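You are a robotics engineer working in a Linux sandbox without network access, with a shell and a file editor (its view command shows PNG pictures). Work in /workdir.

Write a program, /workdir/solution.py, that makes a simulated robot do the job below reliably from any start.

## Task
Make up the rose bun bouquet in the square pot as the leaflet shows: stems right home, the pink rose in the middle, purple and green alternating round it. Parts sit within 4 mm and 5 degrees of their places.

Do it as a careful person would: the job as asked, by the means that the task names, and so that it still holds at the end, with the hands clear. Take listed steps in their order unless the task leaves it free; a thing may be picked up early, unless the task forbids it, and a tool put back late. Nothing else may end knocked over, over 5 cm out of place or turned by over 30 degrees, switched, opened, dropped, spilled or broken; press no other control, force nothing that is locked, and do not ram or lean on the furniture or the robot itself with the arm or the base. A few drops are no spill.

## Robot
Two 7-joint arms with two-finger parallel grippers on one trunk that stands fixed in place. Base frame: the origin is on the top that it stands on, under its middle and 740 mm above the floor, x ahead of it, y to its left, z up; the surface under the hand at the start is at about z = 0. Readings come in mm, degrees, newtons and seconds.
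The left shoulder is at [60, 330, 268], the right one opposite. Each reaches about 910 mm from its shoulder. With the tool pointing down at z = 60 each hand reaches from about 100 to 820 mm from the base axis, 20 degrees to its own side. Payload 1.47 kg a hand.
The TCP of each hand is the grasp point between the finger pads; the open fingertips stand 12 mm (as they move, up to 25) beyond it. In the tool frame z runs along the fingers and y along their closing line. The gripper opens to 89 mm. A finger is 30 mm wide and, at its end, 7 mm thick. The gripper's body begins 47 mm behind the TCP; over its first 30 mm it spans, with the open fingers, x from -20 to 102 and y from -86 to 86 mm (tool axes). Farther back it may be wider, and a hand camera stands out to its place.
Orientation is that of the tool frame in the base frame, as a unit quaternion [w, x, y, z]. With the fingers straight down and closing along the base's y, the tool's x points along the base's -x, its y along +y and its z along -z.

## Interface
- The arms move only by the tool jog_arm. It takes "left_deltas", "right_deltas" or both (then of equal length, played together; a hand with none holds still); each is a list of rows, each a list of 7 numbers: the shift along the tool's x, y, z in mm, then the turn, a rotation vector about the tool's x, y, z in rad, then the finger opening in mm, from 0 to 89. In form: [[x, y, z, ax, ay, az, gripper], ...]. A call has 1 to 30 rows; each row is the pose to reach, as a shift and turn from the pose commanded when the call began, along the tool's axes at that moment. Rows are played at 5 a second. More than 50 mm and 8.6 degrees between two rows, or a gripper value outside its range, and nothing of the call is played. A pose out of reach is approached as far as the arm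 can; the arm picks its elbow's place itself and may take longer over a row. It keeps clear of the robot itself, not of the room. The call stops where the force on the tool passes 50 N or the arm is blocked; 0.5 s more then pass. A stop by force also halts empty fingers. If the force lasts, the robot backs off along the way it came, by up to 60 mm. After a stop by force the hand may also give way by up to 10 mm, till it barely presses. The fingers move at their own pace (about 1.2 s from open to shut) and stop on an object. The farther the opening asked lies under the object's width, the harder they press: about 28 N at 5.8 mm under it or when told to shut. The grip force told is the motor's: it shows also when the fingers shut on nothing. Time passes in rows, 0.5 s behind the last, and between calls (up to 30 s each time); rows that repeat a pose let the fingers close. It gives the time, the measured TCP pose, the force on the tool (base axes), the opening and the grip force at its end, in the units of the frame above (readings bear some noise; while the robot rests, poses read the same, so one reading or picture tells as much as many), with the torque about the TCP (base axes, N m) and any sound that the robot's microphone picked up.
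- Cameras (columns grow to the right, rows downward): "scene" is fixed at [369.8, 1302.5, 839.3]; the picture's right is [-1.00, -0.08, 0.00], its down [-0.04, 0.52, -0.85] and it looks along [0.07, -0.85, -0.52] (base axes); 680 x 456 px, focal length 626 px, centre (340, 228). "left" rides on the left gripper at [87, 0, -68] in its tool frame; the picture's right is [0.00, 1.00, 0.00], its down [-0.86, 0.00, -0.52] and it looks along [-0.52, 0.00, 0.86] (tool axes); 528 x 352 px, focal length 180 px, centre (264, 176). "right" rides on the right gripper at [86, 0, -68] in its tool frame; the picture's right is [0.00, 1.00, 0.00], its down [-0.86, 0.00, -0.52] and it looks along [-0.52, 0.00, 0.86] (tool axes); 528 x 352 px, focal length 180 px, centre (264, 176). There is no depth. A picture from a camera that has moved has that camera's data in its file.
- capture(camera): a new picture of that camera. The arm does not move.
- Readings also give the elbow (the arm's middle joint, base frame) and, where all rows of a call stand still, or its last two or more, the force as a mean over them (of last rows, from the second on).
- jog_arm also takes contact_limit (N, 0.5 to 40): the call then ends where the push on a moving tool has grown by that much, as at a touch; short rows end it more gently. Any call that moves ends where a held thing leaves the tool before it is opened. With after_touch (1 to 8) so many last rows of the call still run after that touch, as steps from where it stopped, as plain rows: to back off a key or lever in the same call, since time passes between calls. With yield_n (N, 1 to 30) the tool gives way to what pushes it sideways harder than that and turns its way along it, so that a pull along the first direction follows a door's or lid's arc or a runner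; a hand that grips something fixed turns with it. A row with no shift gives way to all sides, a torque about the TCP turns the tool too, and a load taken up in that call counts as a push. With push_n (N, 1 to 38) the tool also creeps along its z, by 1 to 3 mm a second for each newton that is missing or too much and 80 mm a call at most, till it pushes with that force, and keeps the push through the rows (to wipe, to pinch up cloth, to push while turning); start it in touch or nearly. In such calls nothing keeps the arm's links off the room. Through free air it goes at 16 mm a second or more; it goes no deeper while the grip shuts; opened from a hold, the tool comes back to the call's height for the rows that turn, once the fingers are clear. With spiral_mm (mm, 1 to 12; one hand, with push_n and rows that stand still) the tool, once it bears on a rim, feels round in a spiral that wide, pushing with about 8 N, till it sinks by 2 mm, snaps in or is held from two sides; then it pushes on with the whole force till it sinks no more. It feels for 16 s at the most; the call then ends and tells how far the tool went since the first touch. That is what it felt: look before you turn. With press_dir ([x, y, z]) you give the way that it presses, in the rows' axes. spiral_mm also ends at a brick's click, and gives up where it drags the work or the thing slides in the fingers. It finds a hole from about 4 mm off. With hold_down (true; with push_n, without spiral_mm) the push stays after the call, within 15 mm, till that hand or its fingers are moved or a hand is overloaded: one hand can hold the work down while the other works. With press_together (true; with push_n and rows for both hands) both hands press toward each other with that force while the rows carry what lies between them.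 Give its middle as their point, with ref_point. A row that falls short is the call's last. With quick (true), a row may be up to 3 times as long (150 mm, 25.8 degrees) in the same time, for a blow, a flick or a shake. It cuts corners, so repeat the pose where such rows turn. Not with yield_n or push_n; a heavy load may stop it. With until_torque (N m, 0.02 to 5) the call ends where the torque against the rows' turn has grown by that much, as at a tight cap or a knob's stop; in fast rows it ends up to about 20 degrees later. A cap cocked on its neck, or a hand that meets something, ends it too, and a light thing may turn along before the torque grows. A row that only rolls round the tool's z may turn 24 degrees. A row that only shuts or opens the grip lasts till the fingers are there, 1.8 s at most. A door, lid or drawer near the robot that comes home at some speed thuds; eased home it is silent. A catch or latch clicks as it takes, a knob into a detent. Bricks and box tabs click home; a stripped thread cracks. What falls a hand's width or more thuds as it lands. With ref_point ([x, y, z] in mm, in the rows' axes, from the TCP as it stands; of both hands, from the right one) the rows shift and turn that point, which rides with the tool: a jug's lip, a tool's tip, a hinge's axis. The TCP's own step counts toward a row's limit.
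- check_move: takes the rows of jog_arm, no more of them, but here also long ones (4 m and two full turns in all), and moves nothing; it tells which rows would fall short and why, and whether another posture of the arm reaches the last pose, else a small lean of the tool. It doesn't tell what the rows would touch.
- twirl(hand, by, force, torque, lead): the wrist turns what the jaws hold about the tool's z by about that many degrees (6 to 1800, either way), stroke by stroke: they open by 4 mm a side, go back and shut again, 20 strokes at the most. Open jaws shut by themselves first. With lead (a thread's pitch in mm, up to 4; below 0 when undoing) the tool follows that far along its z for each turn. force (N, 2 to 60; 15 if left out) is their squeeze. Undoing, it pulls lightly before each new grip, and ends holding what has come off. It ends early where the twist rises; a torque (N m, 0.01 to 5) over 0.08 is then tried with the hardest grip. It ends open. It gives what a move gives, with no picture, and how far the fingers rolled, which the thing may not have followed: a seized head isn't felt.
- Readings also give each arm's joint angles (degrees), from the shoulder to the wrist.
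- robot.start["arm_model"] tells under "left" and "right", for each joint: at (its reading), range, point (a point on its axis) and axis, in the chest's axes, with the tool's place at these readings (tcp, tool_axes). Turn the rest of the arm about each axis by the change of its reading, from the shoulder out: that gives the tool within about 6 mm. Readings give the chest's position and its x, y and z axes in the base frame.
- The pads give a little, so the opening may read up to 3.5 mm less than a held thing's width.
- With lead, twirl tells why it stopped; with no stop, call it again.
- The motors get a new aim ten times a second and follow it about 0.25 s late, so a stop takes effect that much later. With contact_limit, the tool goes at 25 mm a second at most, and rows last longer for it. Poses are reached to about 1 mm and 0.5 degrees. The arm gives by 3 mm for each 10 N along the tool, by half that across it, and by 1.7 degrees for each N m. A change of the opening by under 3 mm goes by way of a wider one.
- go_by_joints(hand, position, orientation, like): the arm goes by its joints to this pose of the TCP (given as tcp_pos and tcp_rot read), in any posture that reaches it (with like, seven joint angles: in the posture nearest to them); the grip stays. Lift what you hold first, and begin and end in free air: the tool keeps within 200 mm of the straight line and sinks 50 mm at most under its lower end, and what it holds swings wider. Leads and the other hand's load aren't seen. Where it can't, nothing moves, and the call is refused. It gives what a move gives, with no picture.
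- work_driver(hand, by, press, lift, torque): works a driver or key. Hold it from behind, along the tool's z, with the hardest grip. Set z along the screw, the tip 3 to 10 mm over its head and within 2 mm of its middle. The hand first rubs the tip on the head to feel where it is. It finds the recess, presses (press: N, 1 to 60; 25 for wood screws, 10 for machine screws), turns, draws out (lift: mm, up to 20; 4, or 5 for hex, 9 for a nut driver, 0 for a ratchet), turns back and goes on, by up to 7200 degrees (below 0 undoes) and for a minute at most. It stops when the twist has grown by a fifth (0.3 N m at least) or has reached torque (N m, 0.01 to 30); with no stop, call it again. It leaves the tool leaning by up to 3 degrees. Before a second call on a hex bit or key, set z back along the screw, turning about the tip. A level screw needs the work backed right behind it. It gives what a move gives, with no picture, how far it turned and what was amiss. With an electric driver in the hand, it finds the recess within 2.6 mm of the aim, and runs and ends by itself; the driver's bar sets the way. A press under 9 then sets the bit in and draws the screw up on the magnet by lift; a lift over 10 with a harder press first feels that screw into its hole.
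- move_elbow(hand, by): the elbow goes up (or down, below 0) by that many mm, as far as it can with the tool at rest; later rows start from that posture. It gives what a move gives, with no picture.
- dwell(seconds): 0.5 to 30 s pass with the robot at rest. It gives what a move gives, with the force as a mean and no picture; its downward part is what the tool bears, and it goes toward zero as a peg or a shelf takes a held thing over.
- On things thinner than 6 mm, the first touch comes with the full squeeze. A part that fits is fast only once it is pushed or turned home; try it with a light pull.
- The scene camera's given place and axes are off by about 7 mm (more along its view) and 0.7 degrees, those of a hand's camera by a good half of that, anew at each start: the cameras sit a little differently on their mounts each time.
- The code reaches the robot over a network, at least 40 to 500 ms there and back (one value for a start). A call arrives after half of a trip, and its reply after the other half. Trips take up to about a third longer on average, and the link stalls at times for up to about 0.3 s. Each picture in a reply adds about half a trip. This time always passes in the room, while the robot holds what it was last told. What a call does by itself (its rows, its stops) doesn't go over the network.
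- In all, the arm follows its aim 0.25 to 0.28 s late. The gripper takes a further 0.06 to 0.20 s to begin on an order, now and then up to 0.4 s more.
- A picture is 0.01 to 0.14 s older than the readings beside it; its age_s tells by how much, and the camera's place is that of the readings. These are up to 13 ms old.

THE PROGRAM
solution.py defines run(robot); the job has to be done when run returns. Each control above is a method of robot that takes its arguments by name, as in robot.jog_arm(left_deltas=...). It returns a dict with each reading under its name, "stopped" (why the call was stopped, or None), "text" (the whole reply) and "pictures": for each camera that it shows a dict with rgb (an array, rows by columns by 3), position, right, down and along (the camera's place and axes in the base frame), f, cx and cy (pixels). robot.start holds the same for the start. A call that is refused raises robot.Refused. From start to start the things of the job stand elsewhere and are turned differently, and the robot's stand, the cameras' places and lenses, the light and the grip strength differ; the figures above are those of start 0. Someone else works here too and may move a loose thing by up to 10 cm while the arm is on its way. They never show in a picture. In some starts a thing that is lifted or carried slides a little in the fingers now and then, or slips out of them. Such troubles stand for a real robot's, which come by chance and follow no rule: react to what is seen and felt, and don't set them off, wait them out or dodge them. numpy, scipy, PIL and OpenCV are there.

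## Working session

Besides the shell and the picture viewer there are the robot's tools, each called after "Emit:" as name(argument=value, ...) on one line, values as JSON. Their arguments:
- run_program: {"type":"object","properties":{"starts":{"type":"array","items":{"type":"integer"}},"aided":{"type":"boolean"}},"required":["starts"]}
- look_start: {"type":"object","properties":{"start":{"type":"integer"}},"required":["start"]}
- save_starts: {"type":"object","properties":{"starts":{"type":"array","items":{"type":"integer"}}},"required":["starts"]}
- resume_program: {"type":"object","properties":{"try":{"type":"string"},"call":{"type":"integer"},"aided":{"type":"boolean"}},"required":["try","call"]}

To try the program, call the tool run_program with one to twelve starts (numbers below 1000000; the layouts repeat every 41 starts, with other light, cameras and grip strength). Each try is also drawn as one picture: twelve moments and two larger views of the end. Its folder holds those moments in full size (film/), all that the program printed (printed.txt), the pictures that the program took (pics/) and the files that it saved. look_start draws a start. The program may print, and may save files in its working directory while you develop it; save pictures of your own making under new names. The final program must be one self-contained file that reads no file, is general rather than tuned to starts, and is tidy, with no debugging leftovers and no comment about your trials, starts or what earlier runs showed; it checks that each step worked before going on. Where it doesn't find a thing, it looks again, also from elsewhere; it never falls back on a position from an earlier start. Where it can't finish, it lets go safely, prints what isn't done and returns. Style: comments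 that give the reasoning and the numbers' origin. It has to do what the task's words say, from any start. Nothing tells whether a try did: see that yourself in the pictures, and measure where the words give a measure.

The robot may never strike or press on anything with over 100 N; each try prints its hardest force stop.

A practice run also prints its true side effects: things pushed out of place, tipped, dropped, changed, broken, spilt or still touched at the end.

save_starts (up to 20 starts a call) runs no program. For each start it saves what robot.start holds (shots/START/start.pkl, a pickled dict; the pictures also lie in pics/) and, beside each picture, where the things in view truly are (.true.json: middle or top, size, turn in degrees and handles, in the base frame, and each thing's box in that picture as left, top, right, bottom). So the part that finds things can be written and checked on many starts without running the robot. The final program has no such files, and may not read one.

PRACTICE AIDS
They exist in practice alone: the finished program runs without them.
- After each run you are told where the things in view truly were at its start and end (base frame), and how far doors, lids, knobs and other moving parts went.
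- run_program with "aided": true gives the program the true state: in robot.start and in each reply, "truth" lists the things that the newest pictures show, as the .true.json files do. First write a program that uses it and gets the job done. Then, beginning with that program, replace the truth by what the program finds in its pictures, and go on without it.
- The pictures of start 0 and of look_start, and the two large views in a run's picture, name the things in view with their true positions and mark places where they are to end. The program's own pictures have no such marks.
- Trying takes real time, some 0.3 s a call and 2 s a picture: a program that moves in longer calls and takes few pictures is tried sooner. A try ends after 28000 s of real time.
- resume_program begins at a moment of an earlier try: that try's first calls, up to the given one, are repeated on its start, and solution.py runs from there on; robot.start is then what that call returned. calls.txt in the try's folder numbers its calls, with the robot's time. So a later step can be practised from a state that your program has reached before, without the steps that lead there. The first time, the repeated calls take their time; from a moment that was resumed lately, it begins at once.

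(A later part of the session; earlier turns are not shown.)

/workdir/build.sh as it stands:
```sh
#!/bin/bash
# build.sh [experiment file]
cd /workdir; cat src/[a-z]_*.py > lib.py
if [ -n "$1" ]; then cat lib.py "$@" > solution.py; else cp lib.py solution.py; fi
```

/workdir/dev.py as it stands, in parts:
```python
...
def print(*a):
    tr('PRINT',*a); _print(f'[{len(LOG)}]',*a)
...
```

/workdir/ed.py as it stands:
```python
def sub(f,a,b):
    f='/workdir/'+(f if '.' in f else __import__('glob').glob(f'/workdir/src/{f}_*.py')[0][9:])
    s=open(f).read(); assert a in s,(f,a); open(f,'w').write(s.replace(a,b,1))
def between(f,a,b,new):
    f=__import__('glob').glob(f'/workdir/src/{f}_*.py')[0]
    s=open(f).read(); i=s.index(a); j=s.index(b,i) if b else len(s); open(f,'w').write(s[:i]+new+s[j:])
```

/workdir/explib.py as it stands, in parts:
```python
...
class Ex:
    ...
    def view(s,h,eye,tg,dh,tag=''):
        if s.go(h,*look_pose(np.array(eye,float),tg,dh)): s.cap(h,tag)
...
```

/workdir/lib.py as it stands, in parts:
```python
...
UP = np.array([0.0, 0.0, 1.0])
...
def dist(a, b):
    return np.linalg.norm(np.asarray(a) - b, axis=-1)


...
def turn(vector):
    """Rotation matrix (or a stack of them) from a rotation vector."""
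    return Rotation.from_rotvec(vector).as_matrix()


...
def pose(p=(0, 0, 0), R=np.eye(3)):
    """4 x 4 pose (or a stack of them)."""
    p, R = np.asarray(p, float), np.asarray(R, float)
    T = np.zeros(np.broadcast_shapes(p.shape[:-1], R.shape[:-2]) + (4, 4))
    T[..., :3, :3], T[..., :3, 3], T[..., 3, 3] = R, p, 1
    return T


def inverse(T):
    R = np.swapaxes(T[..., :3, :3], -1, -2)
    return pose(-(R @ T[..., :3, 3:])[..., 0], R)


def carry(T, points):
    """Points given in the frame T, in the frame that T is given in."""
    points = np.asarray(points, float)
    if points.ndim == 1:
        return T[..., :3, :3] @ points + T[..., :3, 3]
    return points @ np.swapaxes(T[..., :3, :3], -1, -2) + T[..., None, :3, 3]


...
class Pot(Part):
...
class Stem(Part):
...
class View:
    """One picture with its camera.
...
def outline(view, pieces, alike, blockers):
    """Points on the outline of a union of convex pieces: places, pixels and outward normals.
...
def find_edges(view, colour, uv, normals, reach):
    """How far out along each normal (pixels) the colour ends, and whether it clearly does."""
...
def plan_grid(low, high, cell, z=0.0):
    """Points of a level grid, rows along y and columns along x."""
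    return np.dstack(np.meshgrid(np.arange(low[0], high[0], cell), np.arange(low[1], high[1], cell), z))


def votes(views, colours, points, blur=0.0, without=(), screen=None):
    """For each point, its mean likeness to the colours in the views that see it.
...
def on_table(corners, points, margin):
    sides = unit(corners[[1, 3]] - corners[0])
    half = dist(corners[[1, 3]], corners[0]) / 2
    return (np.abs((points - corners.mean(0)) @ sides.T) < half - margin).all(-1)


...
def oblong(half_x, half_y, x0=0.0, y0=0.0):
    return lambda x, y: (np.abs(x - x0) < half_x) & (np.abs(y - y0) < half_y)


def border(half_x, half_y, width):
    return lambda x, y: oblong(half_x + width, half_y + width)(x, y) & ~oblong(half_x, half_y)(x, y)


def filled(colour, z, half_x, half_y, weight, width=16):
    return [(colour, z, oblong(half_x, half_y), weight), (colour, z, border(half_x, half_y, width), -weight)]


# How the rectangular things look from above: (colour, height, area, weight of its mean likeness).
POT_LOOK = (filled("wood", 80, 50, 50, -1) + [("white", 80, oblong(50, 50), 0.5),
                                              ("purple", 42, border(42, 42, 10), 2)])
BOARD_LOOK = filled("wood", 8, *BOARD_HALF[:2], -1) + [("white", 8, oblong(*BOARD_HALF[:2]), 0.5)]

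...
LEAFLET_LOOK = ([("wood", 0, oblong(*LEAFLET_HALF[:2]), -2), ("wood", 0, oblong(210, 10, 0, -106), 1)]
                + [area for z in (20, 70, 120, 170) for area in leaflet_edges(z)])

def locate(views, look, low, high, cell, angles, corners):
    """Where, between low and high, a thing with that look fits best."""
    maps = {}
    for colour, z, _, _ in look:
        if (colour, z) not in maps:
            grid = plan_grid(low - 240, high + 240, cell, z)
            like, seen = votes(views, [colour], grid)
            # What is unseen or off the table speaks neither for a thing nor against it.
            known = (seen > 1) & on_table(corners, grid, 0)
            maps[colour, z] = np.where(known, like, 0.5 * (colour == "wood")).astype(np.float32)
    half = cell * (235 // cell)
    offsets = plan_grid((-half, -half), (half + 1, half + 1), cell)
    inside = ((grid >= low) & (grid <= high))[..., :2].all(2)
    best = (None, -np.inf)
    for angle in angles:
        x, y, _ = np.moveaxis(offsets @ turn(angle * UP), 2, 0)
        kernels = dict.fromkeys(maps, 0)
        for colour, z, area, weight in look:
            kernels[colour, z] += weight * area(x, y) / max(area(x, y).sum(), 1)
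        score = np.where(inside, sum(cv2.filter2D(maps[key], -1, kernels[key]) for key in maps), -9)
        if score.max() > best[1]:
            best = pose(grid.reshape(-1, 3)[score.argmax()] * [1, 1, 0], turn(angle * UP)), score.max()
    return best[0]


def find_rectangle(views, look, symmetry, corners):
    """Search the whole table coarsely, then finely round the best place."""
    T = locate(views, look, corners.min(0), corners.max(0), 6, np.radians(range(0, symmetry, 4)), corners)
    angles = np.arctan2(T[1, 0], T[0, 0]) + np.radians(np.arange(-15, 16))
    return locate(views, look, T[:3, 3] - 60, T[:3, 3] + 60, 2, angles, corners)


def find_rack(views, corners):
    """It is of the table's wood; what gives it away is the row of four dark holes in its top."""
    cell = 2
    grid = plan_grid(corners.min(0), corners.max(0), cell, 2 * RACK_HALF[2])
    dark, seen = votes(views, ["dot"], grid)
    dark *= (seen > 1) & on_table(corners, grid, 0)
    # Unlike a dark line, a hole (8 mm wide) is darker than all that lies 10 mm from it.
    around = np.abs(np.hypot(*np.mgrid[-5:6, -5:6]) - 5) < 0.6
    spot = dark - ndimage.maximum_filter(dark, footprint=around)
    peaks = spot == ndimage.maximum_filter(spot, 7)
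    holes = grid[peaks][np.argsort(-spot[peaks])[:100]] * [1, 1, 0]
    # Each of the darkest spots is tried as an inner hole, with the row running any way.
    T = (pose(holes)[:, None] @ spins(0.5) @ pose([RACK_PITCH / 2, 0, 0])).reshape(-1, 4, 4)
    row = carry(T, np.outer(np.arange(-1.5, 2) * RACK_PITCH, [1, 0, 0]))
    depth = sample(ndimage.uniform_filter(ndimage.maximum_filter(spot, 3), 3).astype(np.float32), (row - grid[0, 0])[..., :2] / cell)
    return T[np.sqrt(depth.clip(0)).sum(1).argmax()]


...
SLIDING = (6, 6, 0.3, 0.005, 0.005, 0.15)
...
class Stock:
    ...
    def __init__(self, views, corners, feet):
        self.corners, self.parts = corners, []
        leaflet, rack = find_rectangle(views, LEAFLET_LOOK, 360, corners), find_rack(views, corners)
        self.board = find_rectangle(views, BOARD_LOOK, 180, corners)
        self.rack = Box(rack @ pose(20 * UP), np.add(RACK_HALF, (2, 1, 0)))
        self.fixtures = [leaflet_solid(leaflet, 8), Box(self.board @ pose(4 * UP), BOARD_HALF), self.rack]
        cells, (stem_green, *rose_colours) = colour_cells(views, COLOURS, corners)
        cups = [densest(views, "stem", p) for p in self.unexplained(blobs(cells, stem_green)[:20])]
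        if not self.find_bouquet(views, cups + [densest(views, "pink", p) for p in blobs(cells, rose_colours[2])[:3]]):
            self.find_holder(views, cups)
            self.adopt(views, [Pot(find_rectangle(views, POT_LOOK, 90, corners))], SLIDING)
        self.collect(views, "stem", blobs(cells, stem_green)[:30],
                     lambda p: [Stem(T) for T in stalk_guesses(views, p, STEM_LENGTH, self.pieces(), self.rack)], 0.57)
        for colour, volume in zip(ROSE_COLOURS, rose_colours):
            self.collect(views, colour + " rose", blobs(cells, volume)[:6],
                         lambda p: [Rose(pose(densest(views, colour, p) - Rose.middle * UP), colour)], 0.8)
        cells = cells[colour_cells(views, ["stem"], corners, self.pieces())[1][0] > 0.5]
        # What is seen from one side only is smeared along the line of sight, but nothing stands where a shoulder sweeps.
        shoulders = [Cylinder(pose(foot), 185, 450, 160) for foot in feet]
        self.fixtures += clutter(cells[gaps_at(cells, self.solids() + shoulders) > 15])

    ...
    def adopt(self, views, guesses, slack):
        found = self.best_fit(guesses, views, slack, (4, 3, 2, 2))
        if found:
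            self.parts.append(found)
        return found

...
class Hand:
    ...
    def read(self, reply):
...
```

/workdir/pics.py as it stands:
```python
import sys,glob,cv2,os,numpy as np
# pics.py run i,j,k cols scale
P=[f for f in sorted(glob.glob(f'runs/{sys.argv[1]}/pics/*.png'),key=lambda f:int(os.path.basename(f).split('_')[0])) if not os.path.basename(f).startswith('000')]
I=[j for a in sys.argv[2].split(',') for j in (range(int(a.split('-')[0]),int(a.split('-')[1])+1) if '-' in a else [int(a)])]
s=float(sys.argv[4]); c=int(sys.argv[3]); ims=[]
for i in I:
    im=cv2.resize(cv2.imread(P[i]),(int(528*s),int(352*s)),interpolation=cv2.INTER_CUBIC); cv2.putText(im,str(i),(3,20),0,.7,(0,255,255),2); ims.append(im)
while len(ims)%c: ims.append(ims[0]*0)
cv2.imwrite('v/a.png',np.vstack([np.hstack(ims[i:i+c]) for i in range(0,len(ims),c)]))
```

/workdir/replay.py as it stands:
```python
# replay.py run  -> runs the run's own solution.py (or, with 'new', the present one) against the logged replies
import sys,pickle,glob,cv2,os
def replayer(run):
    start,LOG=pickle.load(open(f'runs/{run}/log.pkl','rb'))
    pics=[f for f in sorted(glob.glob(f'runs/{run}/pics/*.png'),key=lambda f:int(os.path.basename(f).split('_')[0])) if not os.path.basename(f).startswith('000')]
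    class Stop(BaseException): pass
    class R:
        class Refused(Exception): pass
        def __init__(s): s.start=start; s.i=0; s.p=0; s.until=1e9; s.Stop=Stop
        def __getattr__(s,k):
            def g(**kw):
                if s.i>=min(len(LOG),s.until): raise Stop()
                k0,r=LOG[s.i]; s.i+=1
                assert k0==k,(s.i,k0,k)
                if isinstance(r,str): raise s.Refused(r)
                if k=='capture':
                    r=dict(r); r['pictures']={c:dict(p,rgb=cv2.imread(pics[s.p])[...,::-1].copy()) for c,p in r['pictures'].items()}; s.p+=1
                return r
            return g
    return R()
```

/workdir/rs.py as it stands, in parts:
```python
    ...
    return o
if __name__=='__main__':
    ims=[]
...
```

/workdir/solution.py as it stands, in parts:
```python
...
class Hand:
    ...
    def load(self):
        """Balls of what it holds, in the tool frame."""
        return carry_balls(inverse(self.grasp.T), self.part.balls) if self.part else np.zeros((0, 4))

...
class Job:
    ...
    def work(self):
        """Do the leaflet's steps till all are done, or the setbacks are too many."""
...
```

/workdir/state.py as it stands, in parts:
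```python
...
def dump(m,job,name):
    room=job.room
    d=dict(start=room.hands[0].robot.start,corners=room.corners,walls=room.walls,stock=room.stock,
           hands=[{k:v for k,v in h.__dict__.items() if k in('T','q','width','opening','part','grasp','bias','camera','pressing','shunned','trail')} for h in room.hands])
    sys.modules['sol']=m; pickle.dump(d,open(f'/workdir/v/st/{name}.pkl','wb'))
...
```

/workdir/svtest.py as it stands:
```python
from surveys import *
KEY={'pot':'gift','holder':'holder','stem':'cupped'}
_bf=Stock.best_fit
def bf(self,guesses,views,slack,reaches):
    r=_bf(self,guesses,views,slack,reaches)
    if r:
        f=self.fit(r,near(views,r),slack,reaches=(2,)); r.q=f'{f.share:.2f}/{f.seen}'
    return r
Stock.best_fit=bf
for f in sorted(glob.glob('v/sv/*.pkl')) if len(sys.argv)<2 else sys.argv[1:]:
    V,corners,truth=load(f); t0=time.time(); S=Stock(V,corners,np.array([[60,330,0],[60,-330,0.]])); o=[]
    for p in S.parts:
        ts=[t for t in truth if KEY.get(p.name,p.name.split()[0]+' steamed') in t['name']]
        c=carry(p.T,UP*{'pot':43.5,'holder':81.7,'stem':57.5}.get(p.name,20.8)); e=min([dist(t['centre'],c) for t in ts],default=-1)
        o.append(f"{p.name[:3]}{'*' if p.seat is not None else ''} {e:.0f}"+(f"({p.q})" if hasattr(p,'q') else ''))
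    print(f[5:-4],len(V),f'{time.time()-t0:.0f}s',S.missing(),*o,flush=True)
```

View /workdir/v/a.png

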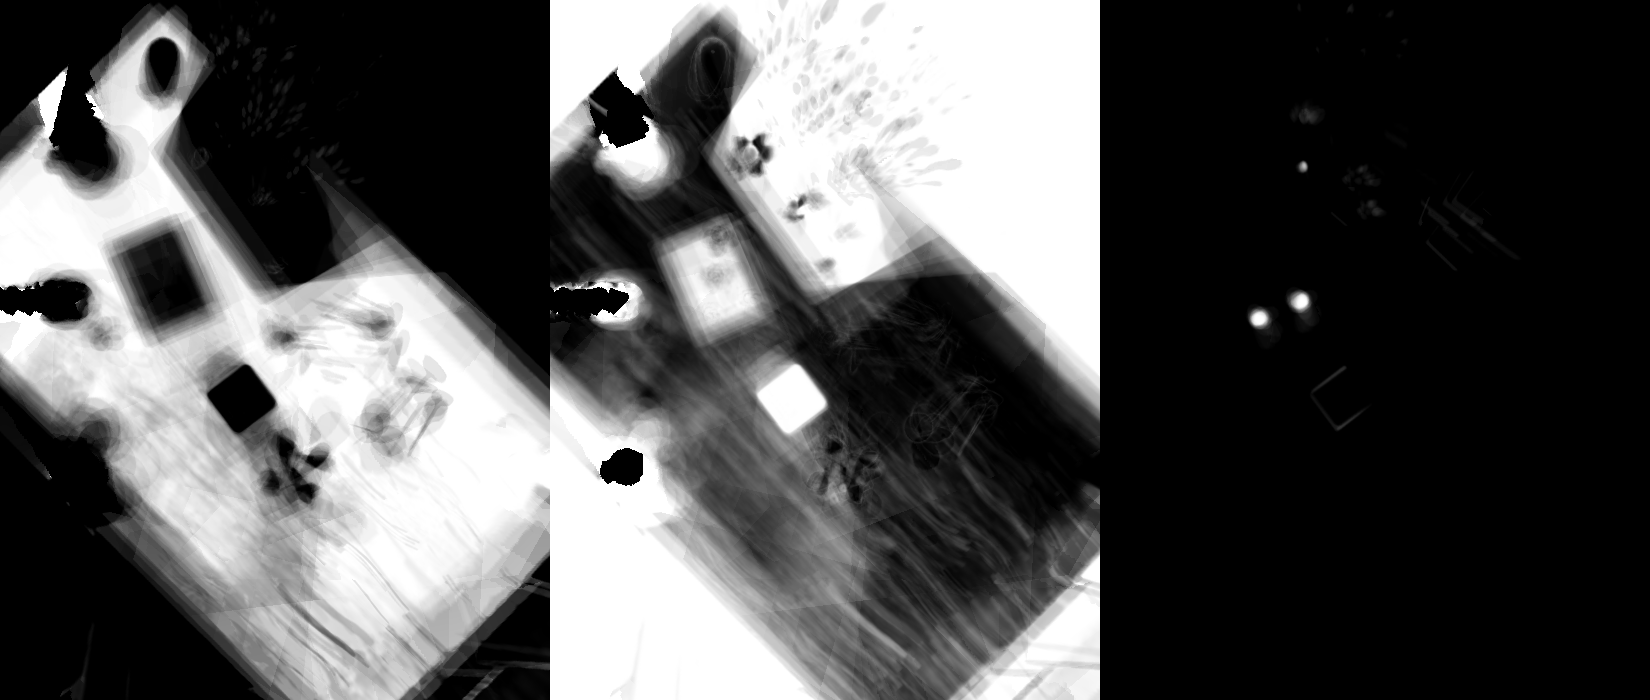

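```bash
cd /workdir && cat ed.py && cat > /tmp/e.py <<'E'
from ed import *
sub('f','''POT_LOOK = (filled("wood", 80, 50, 50, -1) + [("white", 80, oblong(50, 50), 0.5),
                                              ("purple", 42, border(42, 42, 10), 2)])
''','''POT_LOOK = filled("wood", 80, 50, 50, -1) + [("white", 80, oblong(50, 50), 0.5)]
''')
between('f','def locate(','def find_rack(','''def locate(views, look, low, high, cell, angles, corners):
    """Where, between low and high, a thing with that look fits: poses 80 mm apart or more, the best first."""
    maps = {}
    for colour, z, _, _ in look:
        if (colour, z) not in maps:
            grid = plan_grid(low - 240, high + 240, cell, z)
            like, seen = votes(views, [colour], grid)
            # What is unseen or off the table speaks neither for a thing nor against it.
            known = (seen > 1) & on_table(corners, grid, 0)
            maps[colour, z] = np.where(known, like, 0.5 * (colour == "wood")).astype(np.float32)
    half = cell * (235 // cell)
    offsets = plan_grid((-half, -half), (half + 1, half + 1), cell)
    inside = ((grid >= low) & (grid <= high))[..., :2].all(2)
    scores = []
    for angle in angles:
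        x, y, _ = np.moveaxis(offsets @ turn(angle * UP), 2, 0)
        kernels = dict.fromkeys(maps, 0)
        for colour, z, area, weight in look:
            kernels[colour, z] += weight * area(x, y) / max(area(x, y).sum(), 1)
        scores.append(sum(cv2.filter2D(maps[key], -1, kernels[key]) for key in maps)[inside])
    places, angle, score = grid[inside] * [1, 1, 0], angles[np.argmax(scores, 0)], np.max(scores, 0)
    while score.max() > -np.inf:
        k = score.argmax()
        yield pose(places[k], turn(angle[k] * UP))
        score[dist(places, places[k]) < 80] = -np.inf


def rectangles(views, look, symmetry, corners):
    """Poses for a thing with that look, the likeliest first: the table is searched coarsely, each find finely."""
    for T in locate(views, look, corners.min(0), corners.max(0), 6, np.radians(range(0, symmetry, 4)), corners):
        angles = np.arctan2(T[1, 0], T[0, 0]) + np.radians(np.arange(-15, 16))
        yield next(locate(views, look, T[:3, 3] - 60, T[:3, 3] + 60, 2, angles, corners))


''')
sub('g','''leaflet, rack = find_rectangle(views, LEAFLET_LOOK, 360, corners), find_rack(views, corners)
        self.board = find_rectangle(views, BOARD_LOOK, 180, corners)''','''leaflet, rack = next(rectangles(views, LEAFLET_LOOK, 360, corners)), find_rack(views, corners)
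        self.board = next(rectangles(views, BOARD_LOOK, 180, corners))''')
sub('g','''            self.adopt(views, [Pot(find_rectangle(views, POT_LOOK, 90, corners))], SLIDING)
''','''            for T in islice(rectangles(views, POT_LOOK, 90, corners), 6):
                if self.adopt(views, [Pot(T)], SLIDING):
                    break
''')
E
cp /tmp/e.py e_.py && python3 e_.py && ./build.sh dev.py && python3 surveys.py 021_start3 021_start17 021_start25 021_start23 021_start24 020_start20 020_start21 && ls v/sv | wc -l
```

```text
def sub(f,a,b):
    f='/workdir/'+(f if '.' in f else __import__('glob').glob(f'/workdir/src/{f}_*.py')[0][9:])
    s=open(f).read(); assert a in s,(f,a); open(f,'w').write(s.replace(a,b,1))
def between(f,a,b,new):
    f=__import__('glob').glob(f'/workdir/src/{f}_*.py')[0]
    s=open(f).read(); i=s.index(a); j=s.index(b,i) if b else len(s); open(f,'w').write(s[:i]+new+s[j:])
021_start3 [(46, 18)]
021_start17 [(40, 18)]
021_start25 [(44, 18), (105, 14), (347, 14)]
021_start23 [(51, 18)]
021_start24 [(45, 18)]
020_start20 [(67, 26)]
020_start21 [(45, 18)]
67
```

```bash
cd /workdir && cat >> svtest.py <<'E'
    fx=[]
    for nm,T in (('bun board',S.board),('stem rack',S.rack.T)):
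        ts=[t for t in truth if nm in t['name']]
        if ts: fx.append(f"{nm} {dist(ts[0]['centre'][:2],T[:2,3]):.0f}/{(ts[0]['yaw']-np.degrees(np.arctan2(T[1,0],T[0,0]))+90)%180-90:.0f}")
    print('      ',*fx,flush=True)
E
(python3 svtest.py > v/svtest.txt 2>&1 &) ; python3 pics.py 021_start22 104-106 2 1.6; cat grab.py fc.py | head -80
```

```text
# grab.py run until : replays, and saves every Stock.fit call with <5 views as a test case
import sys,pickle,importlib.util,copy,os
from replay import replayer
run,until=sys.argv[1],int(sys.argv[2])
sp=importlib.util.spec_from_file_location('sol',f'runs/{run}/solution.py'); m=importlib.util.module_from_spec(sp); sys.modules['sol']=m; sp.loader.exec_module(m)
R=replayer(run); R.until=until; job=m.Job(R); C=[]
f=m.Stock.fit
def g(self,part,views,slack,*a,**k):
    r=f(self,part,views,slack,*a,**k)
    if len(views)<5 and job.room.stock is self or len(views)>4 and part.name=='pot':
        for v in views: v.maps={}
        if part.name=='pot' or k.get('held'):
            C.append(pickle.dumps(dict(stock=self,part=part,views=views,slack=slack,a=a,k=k,r=tuple(r),run=run,n=R.i if hasattr(R,'i') else 0)))
    return r
m.Stock.fit=g
try: job.work()
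except R.Stop: pass
except Exception as e: print('EXC',repr(e))
os.makedirs('v/fc',exist_ok=True); pickle.dump(C,open(f'v/fc/{run}.pkl','wb')); print(run,len(C))
import pickle,sys,glob,io
exec(open('/workdir/lib.py').read())
np.set_printoptions(suppress=True,precision=1,linewidth=220)
G=globals()
class U(pickle.Unpickler):
    def find_class(s,mod,n): return G[n] if mod=='sol' else super().find_class(mod,n)
def cases(pat='*'):
    for f in sorted(glob.glob(f'/workdir/v/fc/{pat}.pkl')):
        for b in pickle.load(open(f,'rb')):
            c=U(io.BytesIO(b)).load()
            for v in c['views']:
                if not hasattr(v,'gripper'): v.gripper=hand_outline(v.width) if v.width else []
            yield c
def true_pot(run):
    s,L=pickle.load(open(f'/workdir/runs/{run}/log.pkl','rb'))
    t=[t for r in [s]+[r for k,r in L[:60] if not isinstance(r,str)] for t in r.get('truth') or [] if 'gift' in t['name']][0]
    return pose([*t['centre'][:2],0],turn(UP*t['yaw']*DEG))
```

View /workdir/v/a.png

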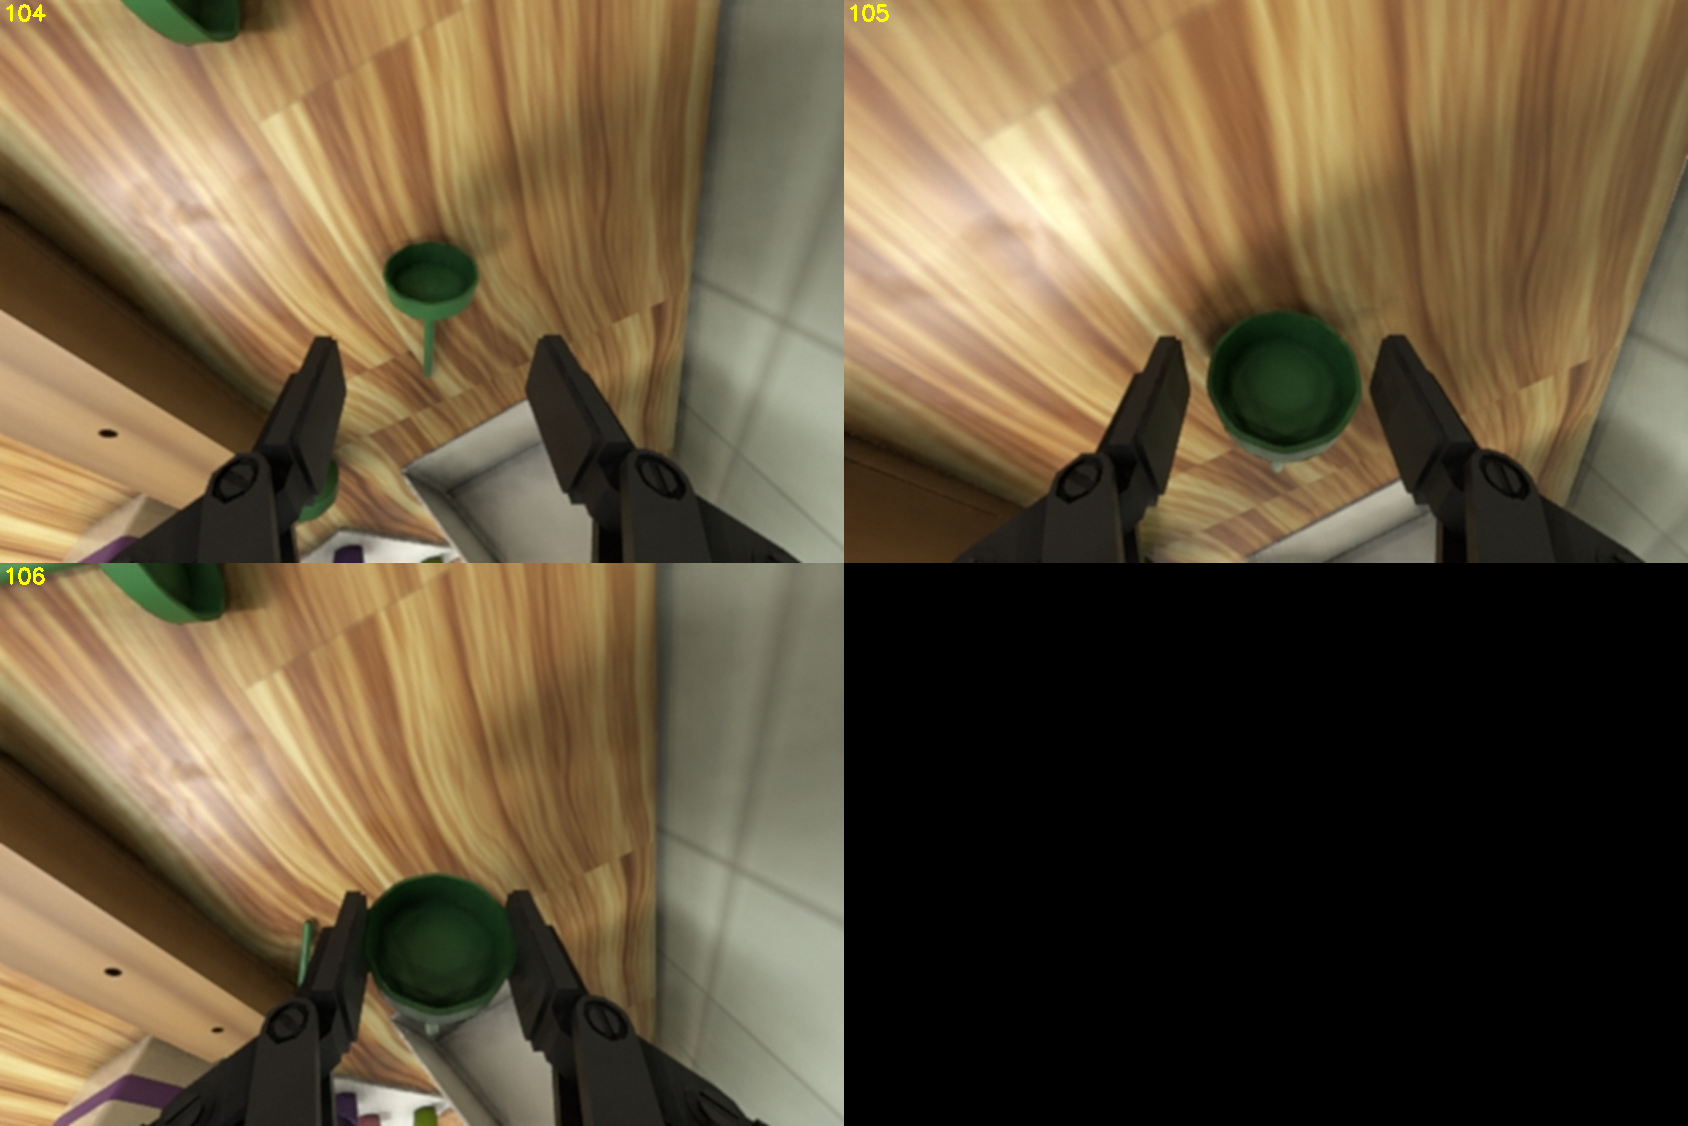

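```bash
cd /workdir && cat > t20.py <<'E'
import re,glob,numpy as np
for f in sorted(glob.glob('runs/0[12]*/trace.txt')):
    G={}
    for l in open(f):
        m=re.match(r'\[(\d+)\]\s+fit (stem|holder) 1 H ([\d.]+)/(\d+) moved \[(.*?)\] ([\d.]+) err \[(.*?)\] tilt ([\d.]+)/(\d+)',l)
        if m: G.setdefault(m[1],[]).append((m[2],float(m[3]),int(m[4]),float(m[6]),np.linalg.norm(np.array(m[7].split(),float)),float(m[8]),int(m[9])))
    for k,g in G.items():
        if len(g)>1:
            b=max(g,key=lambda r:r[2]*r[1]**2); t=min(g,key=lambda r:r[4])
            fm=lambda r:f"{r[1]:.2f}/{r[2]} mv{r[3]:.0f} e{r[4]:.0f} t{r[5]:.0f}/{r[6]}"
            print(f[5:-10],k,g[0][0],len(g),'| first',fm(g[0]),'| best',g.index(b),fm(b),'| true',g.index(t),fm(t))
E
python3 t20.py
```

```text
019_start11 130 stem 3 | first 0.62/209 mv6 e3 t28/32 | best 2 0.84/209 mv19 e2 t32/32 | true 2 0.84/209 mv19 e2 t32/32
019_start15 186 stem 13 | first 0.59/197 mv6 e3 t73/72 | best 3 0.69/197 mv21 e1 t72/72 | true 5 0.63/197 mv24 e1 t72/72
019_start15 188 stem 13 | first 0.61/183 mv3 e9 t78/77 | best 6 0.64/192 mv23 e2 t77/77 | true 4 0.50/199 mv15 e1 t77/77
019_start16 224 stem 5 | first 0.64/199 mv17 e7 t77/68 | best 4 0.72/203 mv17 e11 t81/68 | true 3 0.65/196 mv22 e5 t74/68
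019_start16 226 stem 13 | first 0.61/205 mv12 e8 t75/70 | best 5 0.69/201 mv4 e5 t74/70 | true 5 0.69/201 mv4 e5 t74/70
019_start17 1251 stem 3 | first 0.58/163 mv6 e3 t84/78 | best 2 0.74/152 mv10 e0 t78/78 | true 2 0.74/152 mv10 e0 t78/78
019_start17 1267 stem 3 | first 0.57/170 mv8 e5 t85/78 | best 2 0.79/146 mv8 e1 t76/78 | true 2 0.79/146 mv8 e1 t76/78
019_start17 1270 stem 13 | first 0.61/165 mv8 e4 t85/79 | best 3 0.62/169 mv10 e5 t86/79 | true 2 0.60/167 mv18 e4 t85/79
019_start18 158 stem 13 | first 0.63/189 mv15 e9 t73/73 | best 4 0.63/196 mv6 e10 t73/73 | true 5 0.62/187 mv30 e5 t73/73
019_start18 162 stem 13 | first 0.62/176 mv25 e8 t72/69 | best 1 0.61/188 mv4 e7 t76/69 | true 1 0.61/188 mv4 e7 t76/69
019_start25 187 stem 13 | first 0.43/213 mv4 e2 t81/78 | best 9 0.47/239 mv14 e12 t42/78 | true 2 0.38/204 mv4 e1 t84/78
019_start25 189 stem 13 | first 0.56/236 mv6 e11 t83/113 | best 1 0.56/238 mv10 e11 t78/113 | true 8 0.51/214 mv4 e2 t114/113
019_start25 235 stem 13 | first 0.57/170 mv10 e9 t71/71 | best 5 0.63/169 mv29 e7 t71/71 | true 5 0.63/169 mv29 e7 t71/71
021_start17 167 stem 13 | first 0.52/234 mv0 e1 t78/78 | best 5 0.52/240 mv5 e12 t53/78 | true 0 0.52/234 mv0 e1 t78/78
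021_start17 171 stem 13 | first 0.51/243 mv3 e11 t75/102 | best 2 0.55/238 mv0 e12 t88/102 | true 8 0.52/227 mv13 e2 t104/102
021_start17 218 stem 13 | first 0.50/219 mv3 e4 t81/78 | best 5 0.59/224 mv13 e13 t61/78 | true 10 0.00/86 mv0 e2 t127/78
021_start17 224 stem 13 | first 0.54/247 mv7 e13 t71/95 | best 0 0.54/247 mv7 e13 t71/95 | true 6 0.53/226 mv10 e3 t98/95
021_start22 306 stem 12 | first 0.69/156 mv0 e1 t78/78 | best 11 0.73/154 mv45 e86 t167/78 | true 0 0.69/156 mv0 e1 t78/78
021_start23 214 stem 13 | first 0.63/192 mv23 e4 t80/70 | best 1 0.66/193 mv22 e3 t76/70 | true 1 0.66/193 mv22 e3 t76/70
021_start23 217 stem 3 | first 0.67/193 mv3 e3 t77/74 | best 2 0.72/194 mv18 e1 t75/74 | true 2 0.72/194 mv18 e1 t75/74
021_start25 264 stem 13 | first 0.42/212 mv4 e1 t81/78 | best 9 0.48/238 mv14 e11 t41/78 | true 0 0.42/212 mv4 e1 t81/78
021_start25 266 stem 13 | first 0.56/236 mv5 e9 t83/114 | best 4 0.60/233 mv0 e9 t97/114 | true 8 0.52/214 mv2 e2 t115/114
021_start3 244 stem 4 | first 0.69/186 mv8 e6 t71/71 | best 3 0.76/184 mv17 e6 t71/71 | true 1 0.63/189 mv25 e5 t73/71
```

```bash
cd /workdir && cat > t21.py <<'E'
# in-hand cases: replay to the call, save the state at fit_load with the truth
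import sys,pickle,importlib.util,os
from replay import replayer
run,until=sys.argv[1],int(sys.argv[2])
sp=importlib.util.spec_from_file_location('sol',f'runs/{run}/solution.py'); m=importlib.util.module_from_spec(sp); sys.modules['sol']=m; sp.loader.exec_module(m)
R=replayer(run); R.until=until; job=m.Job(R); C=[]
_,LOG=pickle.load(open(f'runs/{run}/log.pkl','rb'))
f=m.Job.fit_load
def g(self,hand,view):
    r=f(self,hand,view)
    if hand.part.name=='stem':
        view.maps={}
        C.append(pickle.dumps(dict(stock=self.stock,part=hand.part,view=view,grasp=hand.grasp,width=hand.width,run=run,n=R.i,truth=LOG[R.i-1][1].get('truth'),r=r[1].T)))
    return r
m.Job.fit_load=g
try: job.work()
except R.Stop: pass
except Exception as e: print('EXC',repr(e))
os.makedirs('v/fl',exist_ok=True); pickle.dump(C,open(f'v/fl/{run}.pkl','wb')); print(run,len(C))
E
python3 t21.py 021_start25 300; python3 t21.py 021_start17 260;  cat v/svtest.txt | head -40; python3 - <<'E'
import pickle
s,L=pickle.load(open('/workdir/runs/021_start25/log.pkl','rb'))
print([t for t in s['truth'] if 'cupped' in t['name']][0])
E
```

```text
[0] Setback: the left hand fell short (stopped in row 8 (left hand): the held thing left the tool; the commanded pose is now the measured one).
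[0] Setback: the left hand has lost its load.
021_start25 16
021_start17 16
013_start26_202 14 8s [] hol* 0 pot* 1 ste* 1 ste 1(0.80/418) ste 1(0.62/343) ste 2(0.70/463) gre 1(0.99/220) gre 3(1.00/129) pur 2(1.00/218) pur 2(1.00/240) pin 2(1.00/188)
       bun board 4/0 stem rack 2/0
013_start26_44 18 11s [] hol 1(0.83/1849) pot 1(0.79/1186) ste 2(0.67/392) ste 4(0.70/453) ste 1(0.77/404) ste 1(0.66/499) gre 1(1.00/365) gre 2(0.99/354) pur 2(1.00/352) pur 2(1.00/286) pin 1(1.00/350)
       bun board 2/0 stem rack 1/0
013_start26_447 22 7s [] hol* 1 pot* 1 ste* 2 ste* 1 ste* 1 ste* 1 gre* 4 gre 3(1.00/270) pur 2(1.00/307) pur 2(0.95/447) pin 2(1.00/260)
       bun board 4/0 stem rack 2/0
013_start26_596 30 8s [] hol* 1 pot* 1 ste* 2 ste* 1 ste* 1 ste* 1 gre* 4 gre 5(0.95/324) pur 2(0.96/596) pur 2(1.00/467) pin 2(1.00/332)
       bun board 4/0 stem rack 1/0
013_start26_631 14 6s [] hol* 1 pot* 1 ste* 1 ste* 1 ste* 1 ste* 1 gre* 4 gre 6(0.91/166) pur 2(1.00/251) pur 2(0.92/232) pin 1(0.99/291)
       bun board 4/0 stem rack 2/0
013_start26_714 14 50s ['pot', 'holder', 'stem'] ste 1(0.51/658) ste 7(0.47/856) gre 6(0.91/201) gre 1(0.53/462) pur 2(1.00/210) pur 2(0.98/383) pin 1(0.98/236)
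       bun board 4/0 stem rack 1/1
013_start26_867 30 9s [] hol* 1 pot* 1 ste* 2 ste* 1 ste* 1 ste* 1 gre* 4 gre 5(0.92/359) pur 2(1.00/503) pur 2(0.95/594) pin 2(1.00/567)
       bun board 4/0 stem rack 2/0
013_start26_959 14 6s [] hol* 1 pot* 1 ste* 2 ste* 1 ste* 1 ste* 1 gre* 4 gre 6(0.90/214) pur 2(1.00/225) pur 2(0.93/235) pin 1(1.00/214)
       bun board 4/0 stem rack 2/0
014_start10_48 18 12s [] hol 0(0.76/2101) pot 1(0.94/1367) ste 2(0.68/372) ste 1(0.83/879) ste 1(0.78/599) ste 1(0.68/337) gre 2(0.98/387) gre 2(0.99/389) pur 1(1.00/488) pur 2(1.00/515) pin 2(0.99/467)
       bun board 2/0
014_start14_47 18 12s [] hol 1(0.83/2232) pot 1(0.87/1534) ste 2(0.78/688) ste 2(0.69/398) ste 1(0.70/441) ste 1(0.74/400) gre 1(1.00/357) gre 1(1.00/328) pur 2(1.00/437) pur 2(0.99/537) pin 3(0.99/387)
       bun board 1/-1 stem rack 1/1
014_start1_45 18 13s [] hol 0(0.86/1642) pot 0(0.82/1313) ste 1(0.60/352) ste 3(0.73/488) ste 2(0.76/526) ste 1(0.70/565) gre 1(1.00/382) gre 1(0.99/371) pur 2(1.00/341) pur 1(1.00/431) pin 2(0.98/484)
       bun board 1/0 stem rack 1/0
015_start0_107 14 11s [] hol 1(0.77/1681) pot 1(0.77/1078) ste 1(0.80/312) ste 1(0.81/253) ste 1(0.77/388) ste 1(0.70/363) gre 1(0.96/264) gre 2(0.99/377) pur 2(1.00/384) pur 2(1.00/325) pin 1(0.98/395)
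       bun board 0/0 stem rack 1/-0
015_start0_229 14 10s [] hol* 1 pot* 1 ste 1(0.72/531) ste 1(0.76/277) ste 1(0.70/385) ste 0(0.75/562) gre 1(0.99/282) gre 2(1.00/275) pur 2(1.00/359) pur 2(0.98/359) pin 1(0.99/333)
       bun board 0/0 stem rack 1/-0
015_start0_365 14 10s [] hol* 1 pot* 1 ste* 0 ste 1(0.74/480) ste 1(0.63/537) ste 0(0.68/598) gre 1(0.98/285) gre 2(1.00/320) pur 2(1.00/323) pur 2(0.96/347) pin 1(0.92/354)
       bun board 0/0 stem rack 1/-0
015_start0_487 14 10s [] hol* 1 pot* 1 ste* 0 ste* 1 ste* 0 ste 1(0.59/492) gre 3(0.98/270) gre 2(1.00/279) pur 2(1.00/230) pur 2(0.92/341) pin 1(0.99/298)
       bun board 0/0 stem rack 1/-0
015_start0_51 18 11s [] hol 1(0.83/2217) pot 1(0.80/1441) ste 2(0.70/400) ste 1(0.61/572) ste 1(0.69/684) ste 1(0.64/314) gre 1(0.98/277) gre 2(1.00/308) pur 2(1.00/398) pur 2(1.00/433) pin 1(0.99/386)
       bun board 2/0 stem rack 1/-0
{'name': 'cupped stem', 'centre': [845.0, 494.0, 15.0], 'size': [55.0, 52.0, 115.0], 'yaw': -130.0, 'tilt': 78, 'foot_top_z': [-25.0, 55.0]}
```

```bash
cd /workdir && cat > fl.py <<'E'
import pickle,sys,glob,io
exec(open('/workdir/lib.py').read())
np.set_printoptions(suppress=True,precision=1,linewidth=220)
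G=globals()
class U(pickle.Unpickler):
    def find_class(s,mod,n): return G[n] if mod=='sol' else super().find_class(mod,n)
def cases(pat='*'):
    for f in sorted(glob.glob(f'/workdir/v/fl/{pat}.pkl')):
        for b in pickle.load(open(f,'rb')): yield U(io.BytesIO(b)).load()
if __name__=='__main__':
    ims=[]
    for c in cases():
        if c['grasp'].exact: continue
        v=c['view']; T=v.tool@inverse(c['grasp'].T); bare=View(v.picture,v.camera)
        im=cv2.resize(v.rgb[...,::-1],None,fx=3,fy=3,interpolation=cv2.INTER_CUBIC)
        pl,uv,nn=outline(bare,[carry(T,p) for p in Stem.shape],[],[])
        gap,clear=find_edges(bare,'stem',uv,nn,2)
        for p,g,cl in zip(uv,gap,clear): cv2.circle(im,tuple((p*3+1).astype(int).tolist()),1,(0,255,255) if cl and abs(g)<1.2 else (0,0,255),-1)
        im=im[300:1056,480:1110].copy(); cv2.putText(im,f"{c['run']} {c['n']}",(5,25),0,.8,(255,255,0),2); ims.append(cv2.resize(im,None,fx=.7,fy=.7,interpolation=cv2.INTER_AREA))
    print(len(ims)); ims=ims[:12]
    while len(ims)%4: ims.append(ims[0]*0)
    cv2.imwrite('v/a.png',np.vstack([np.hstack(ims[i:i+4]) for i in range(0,len(ims),4)]))
E
python3 fl.py
```

```text
8
```

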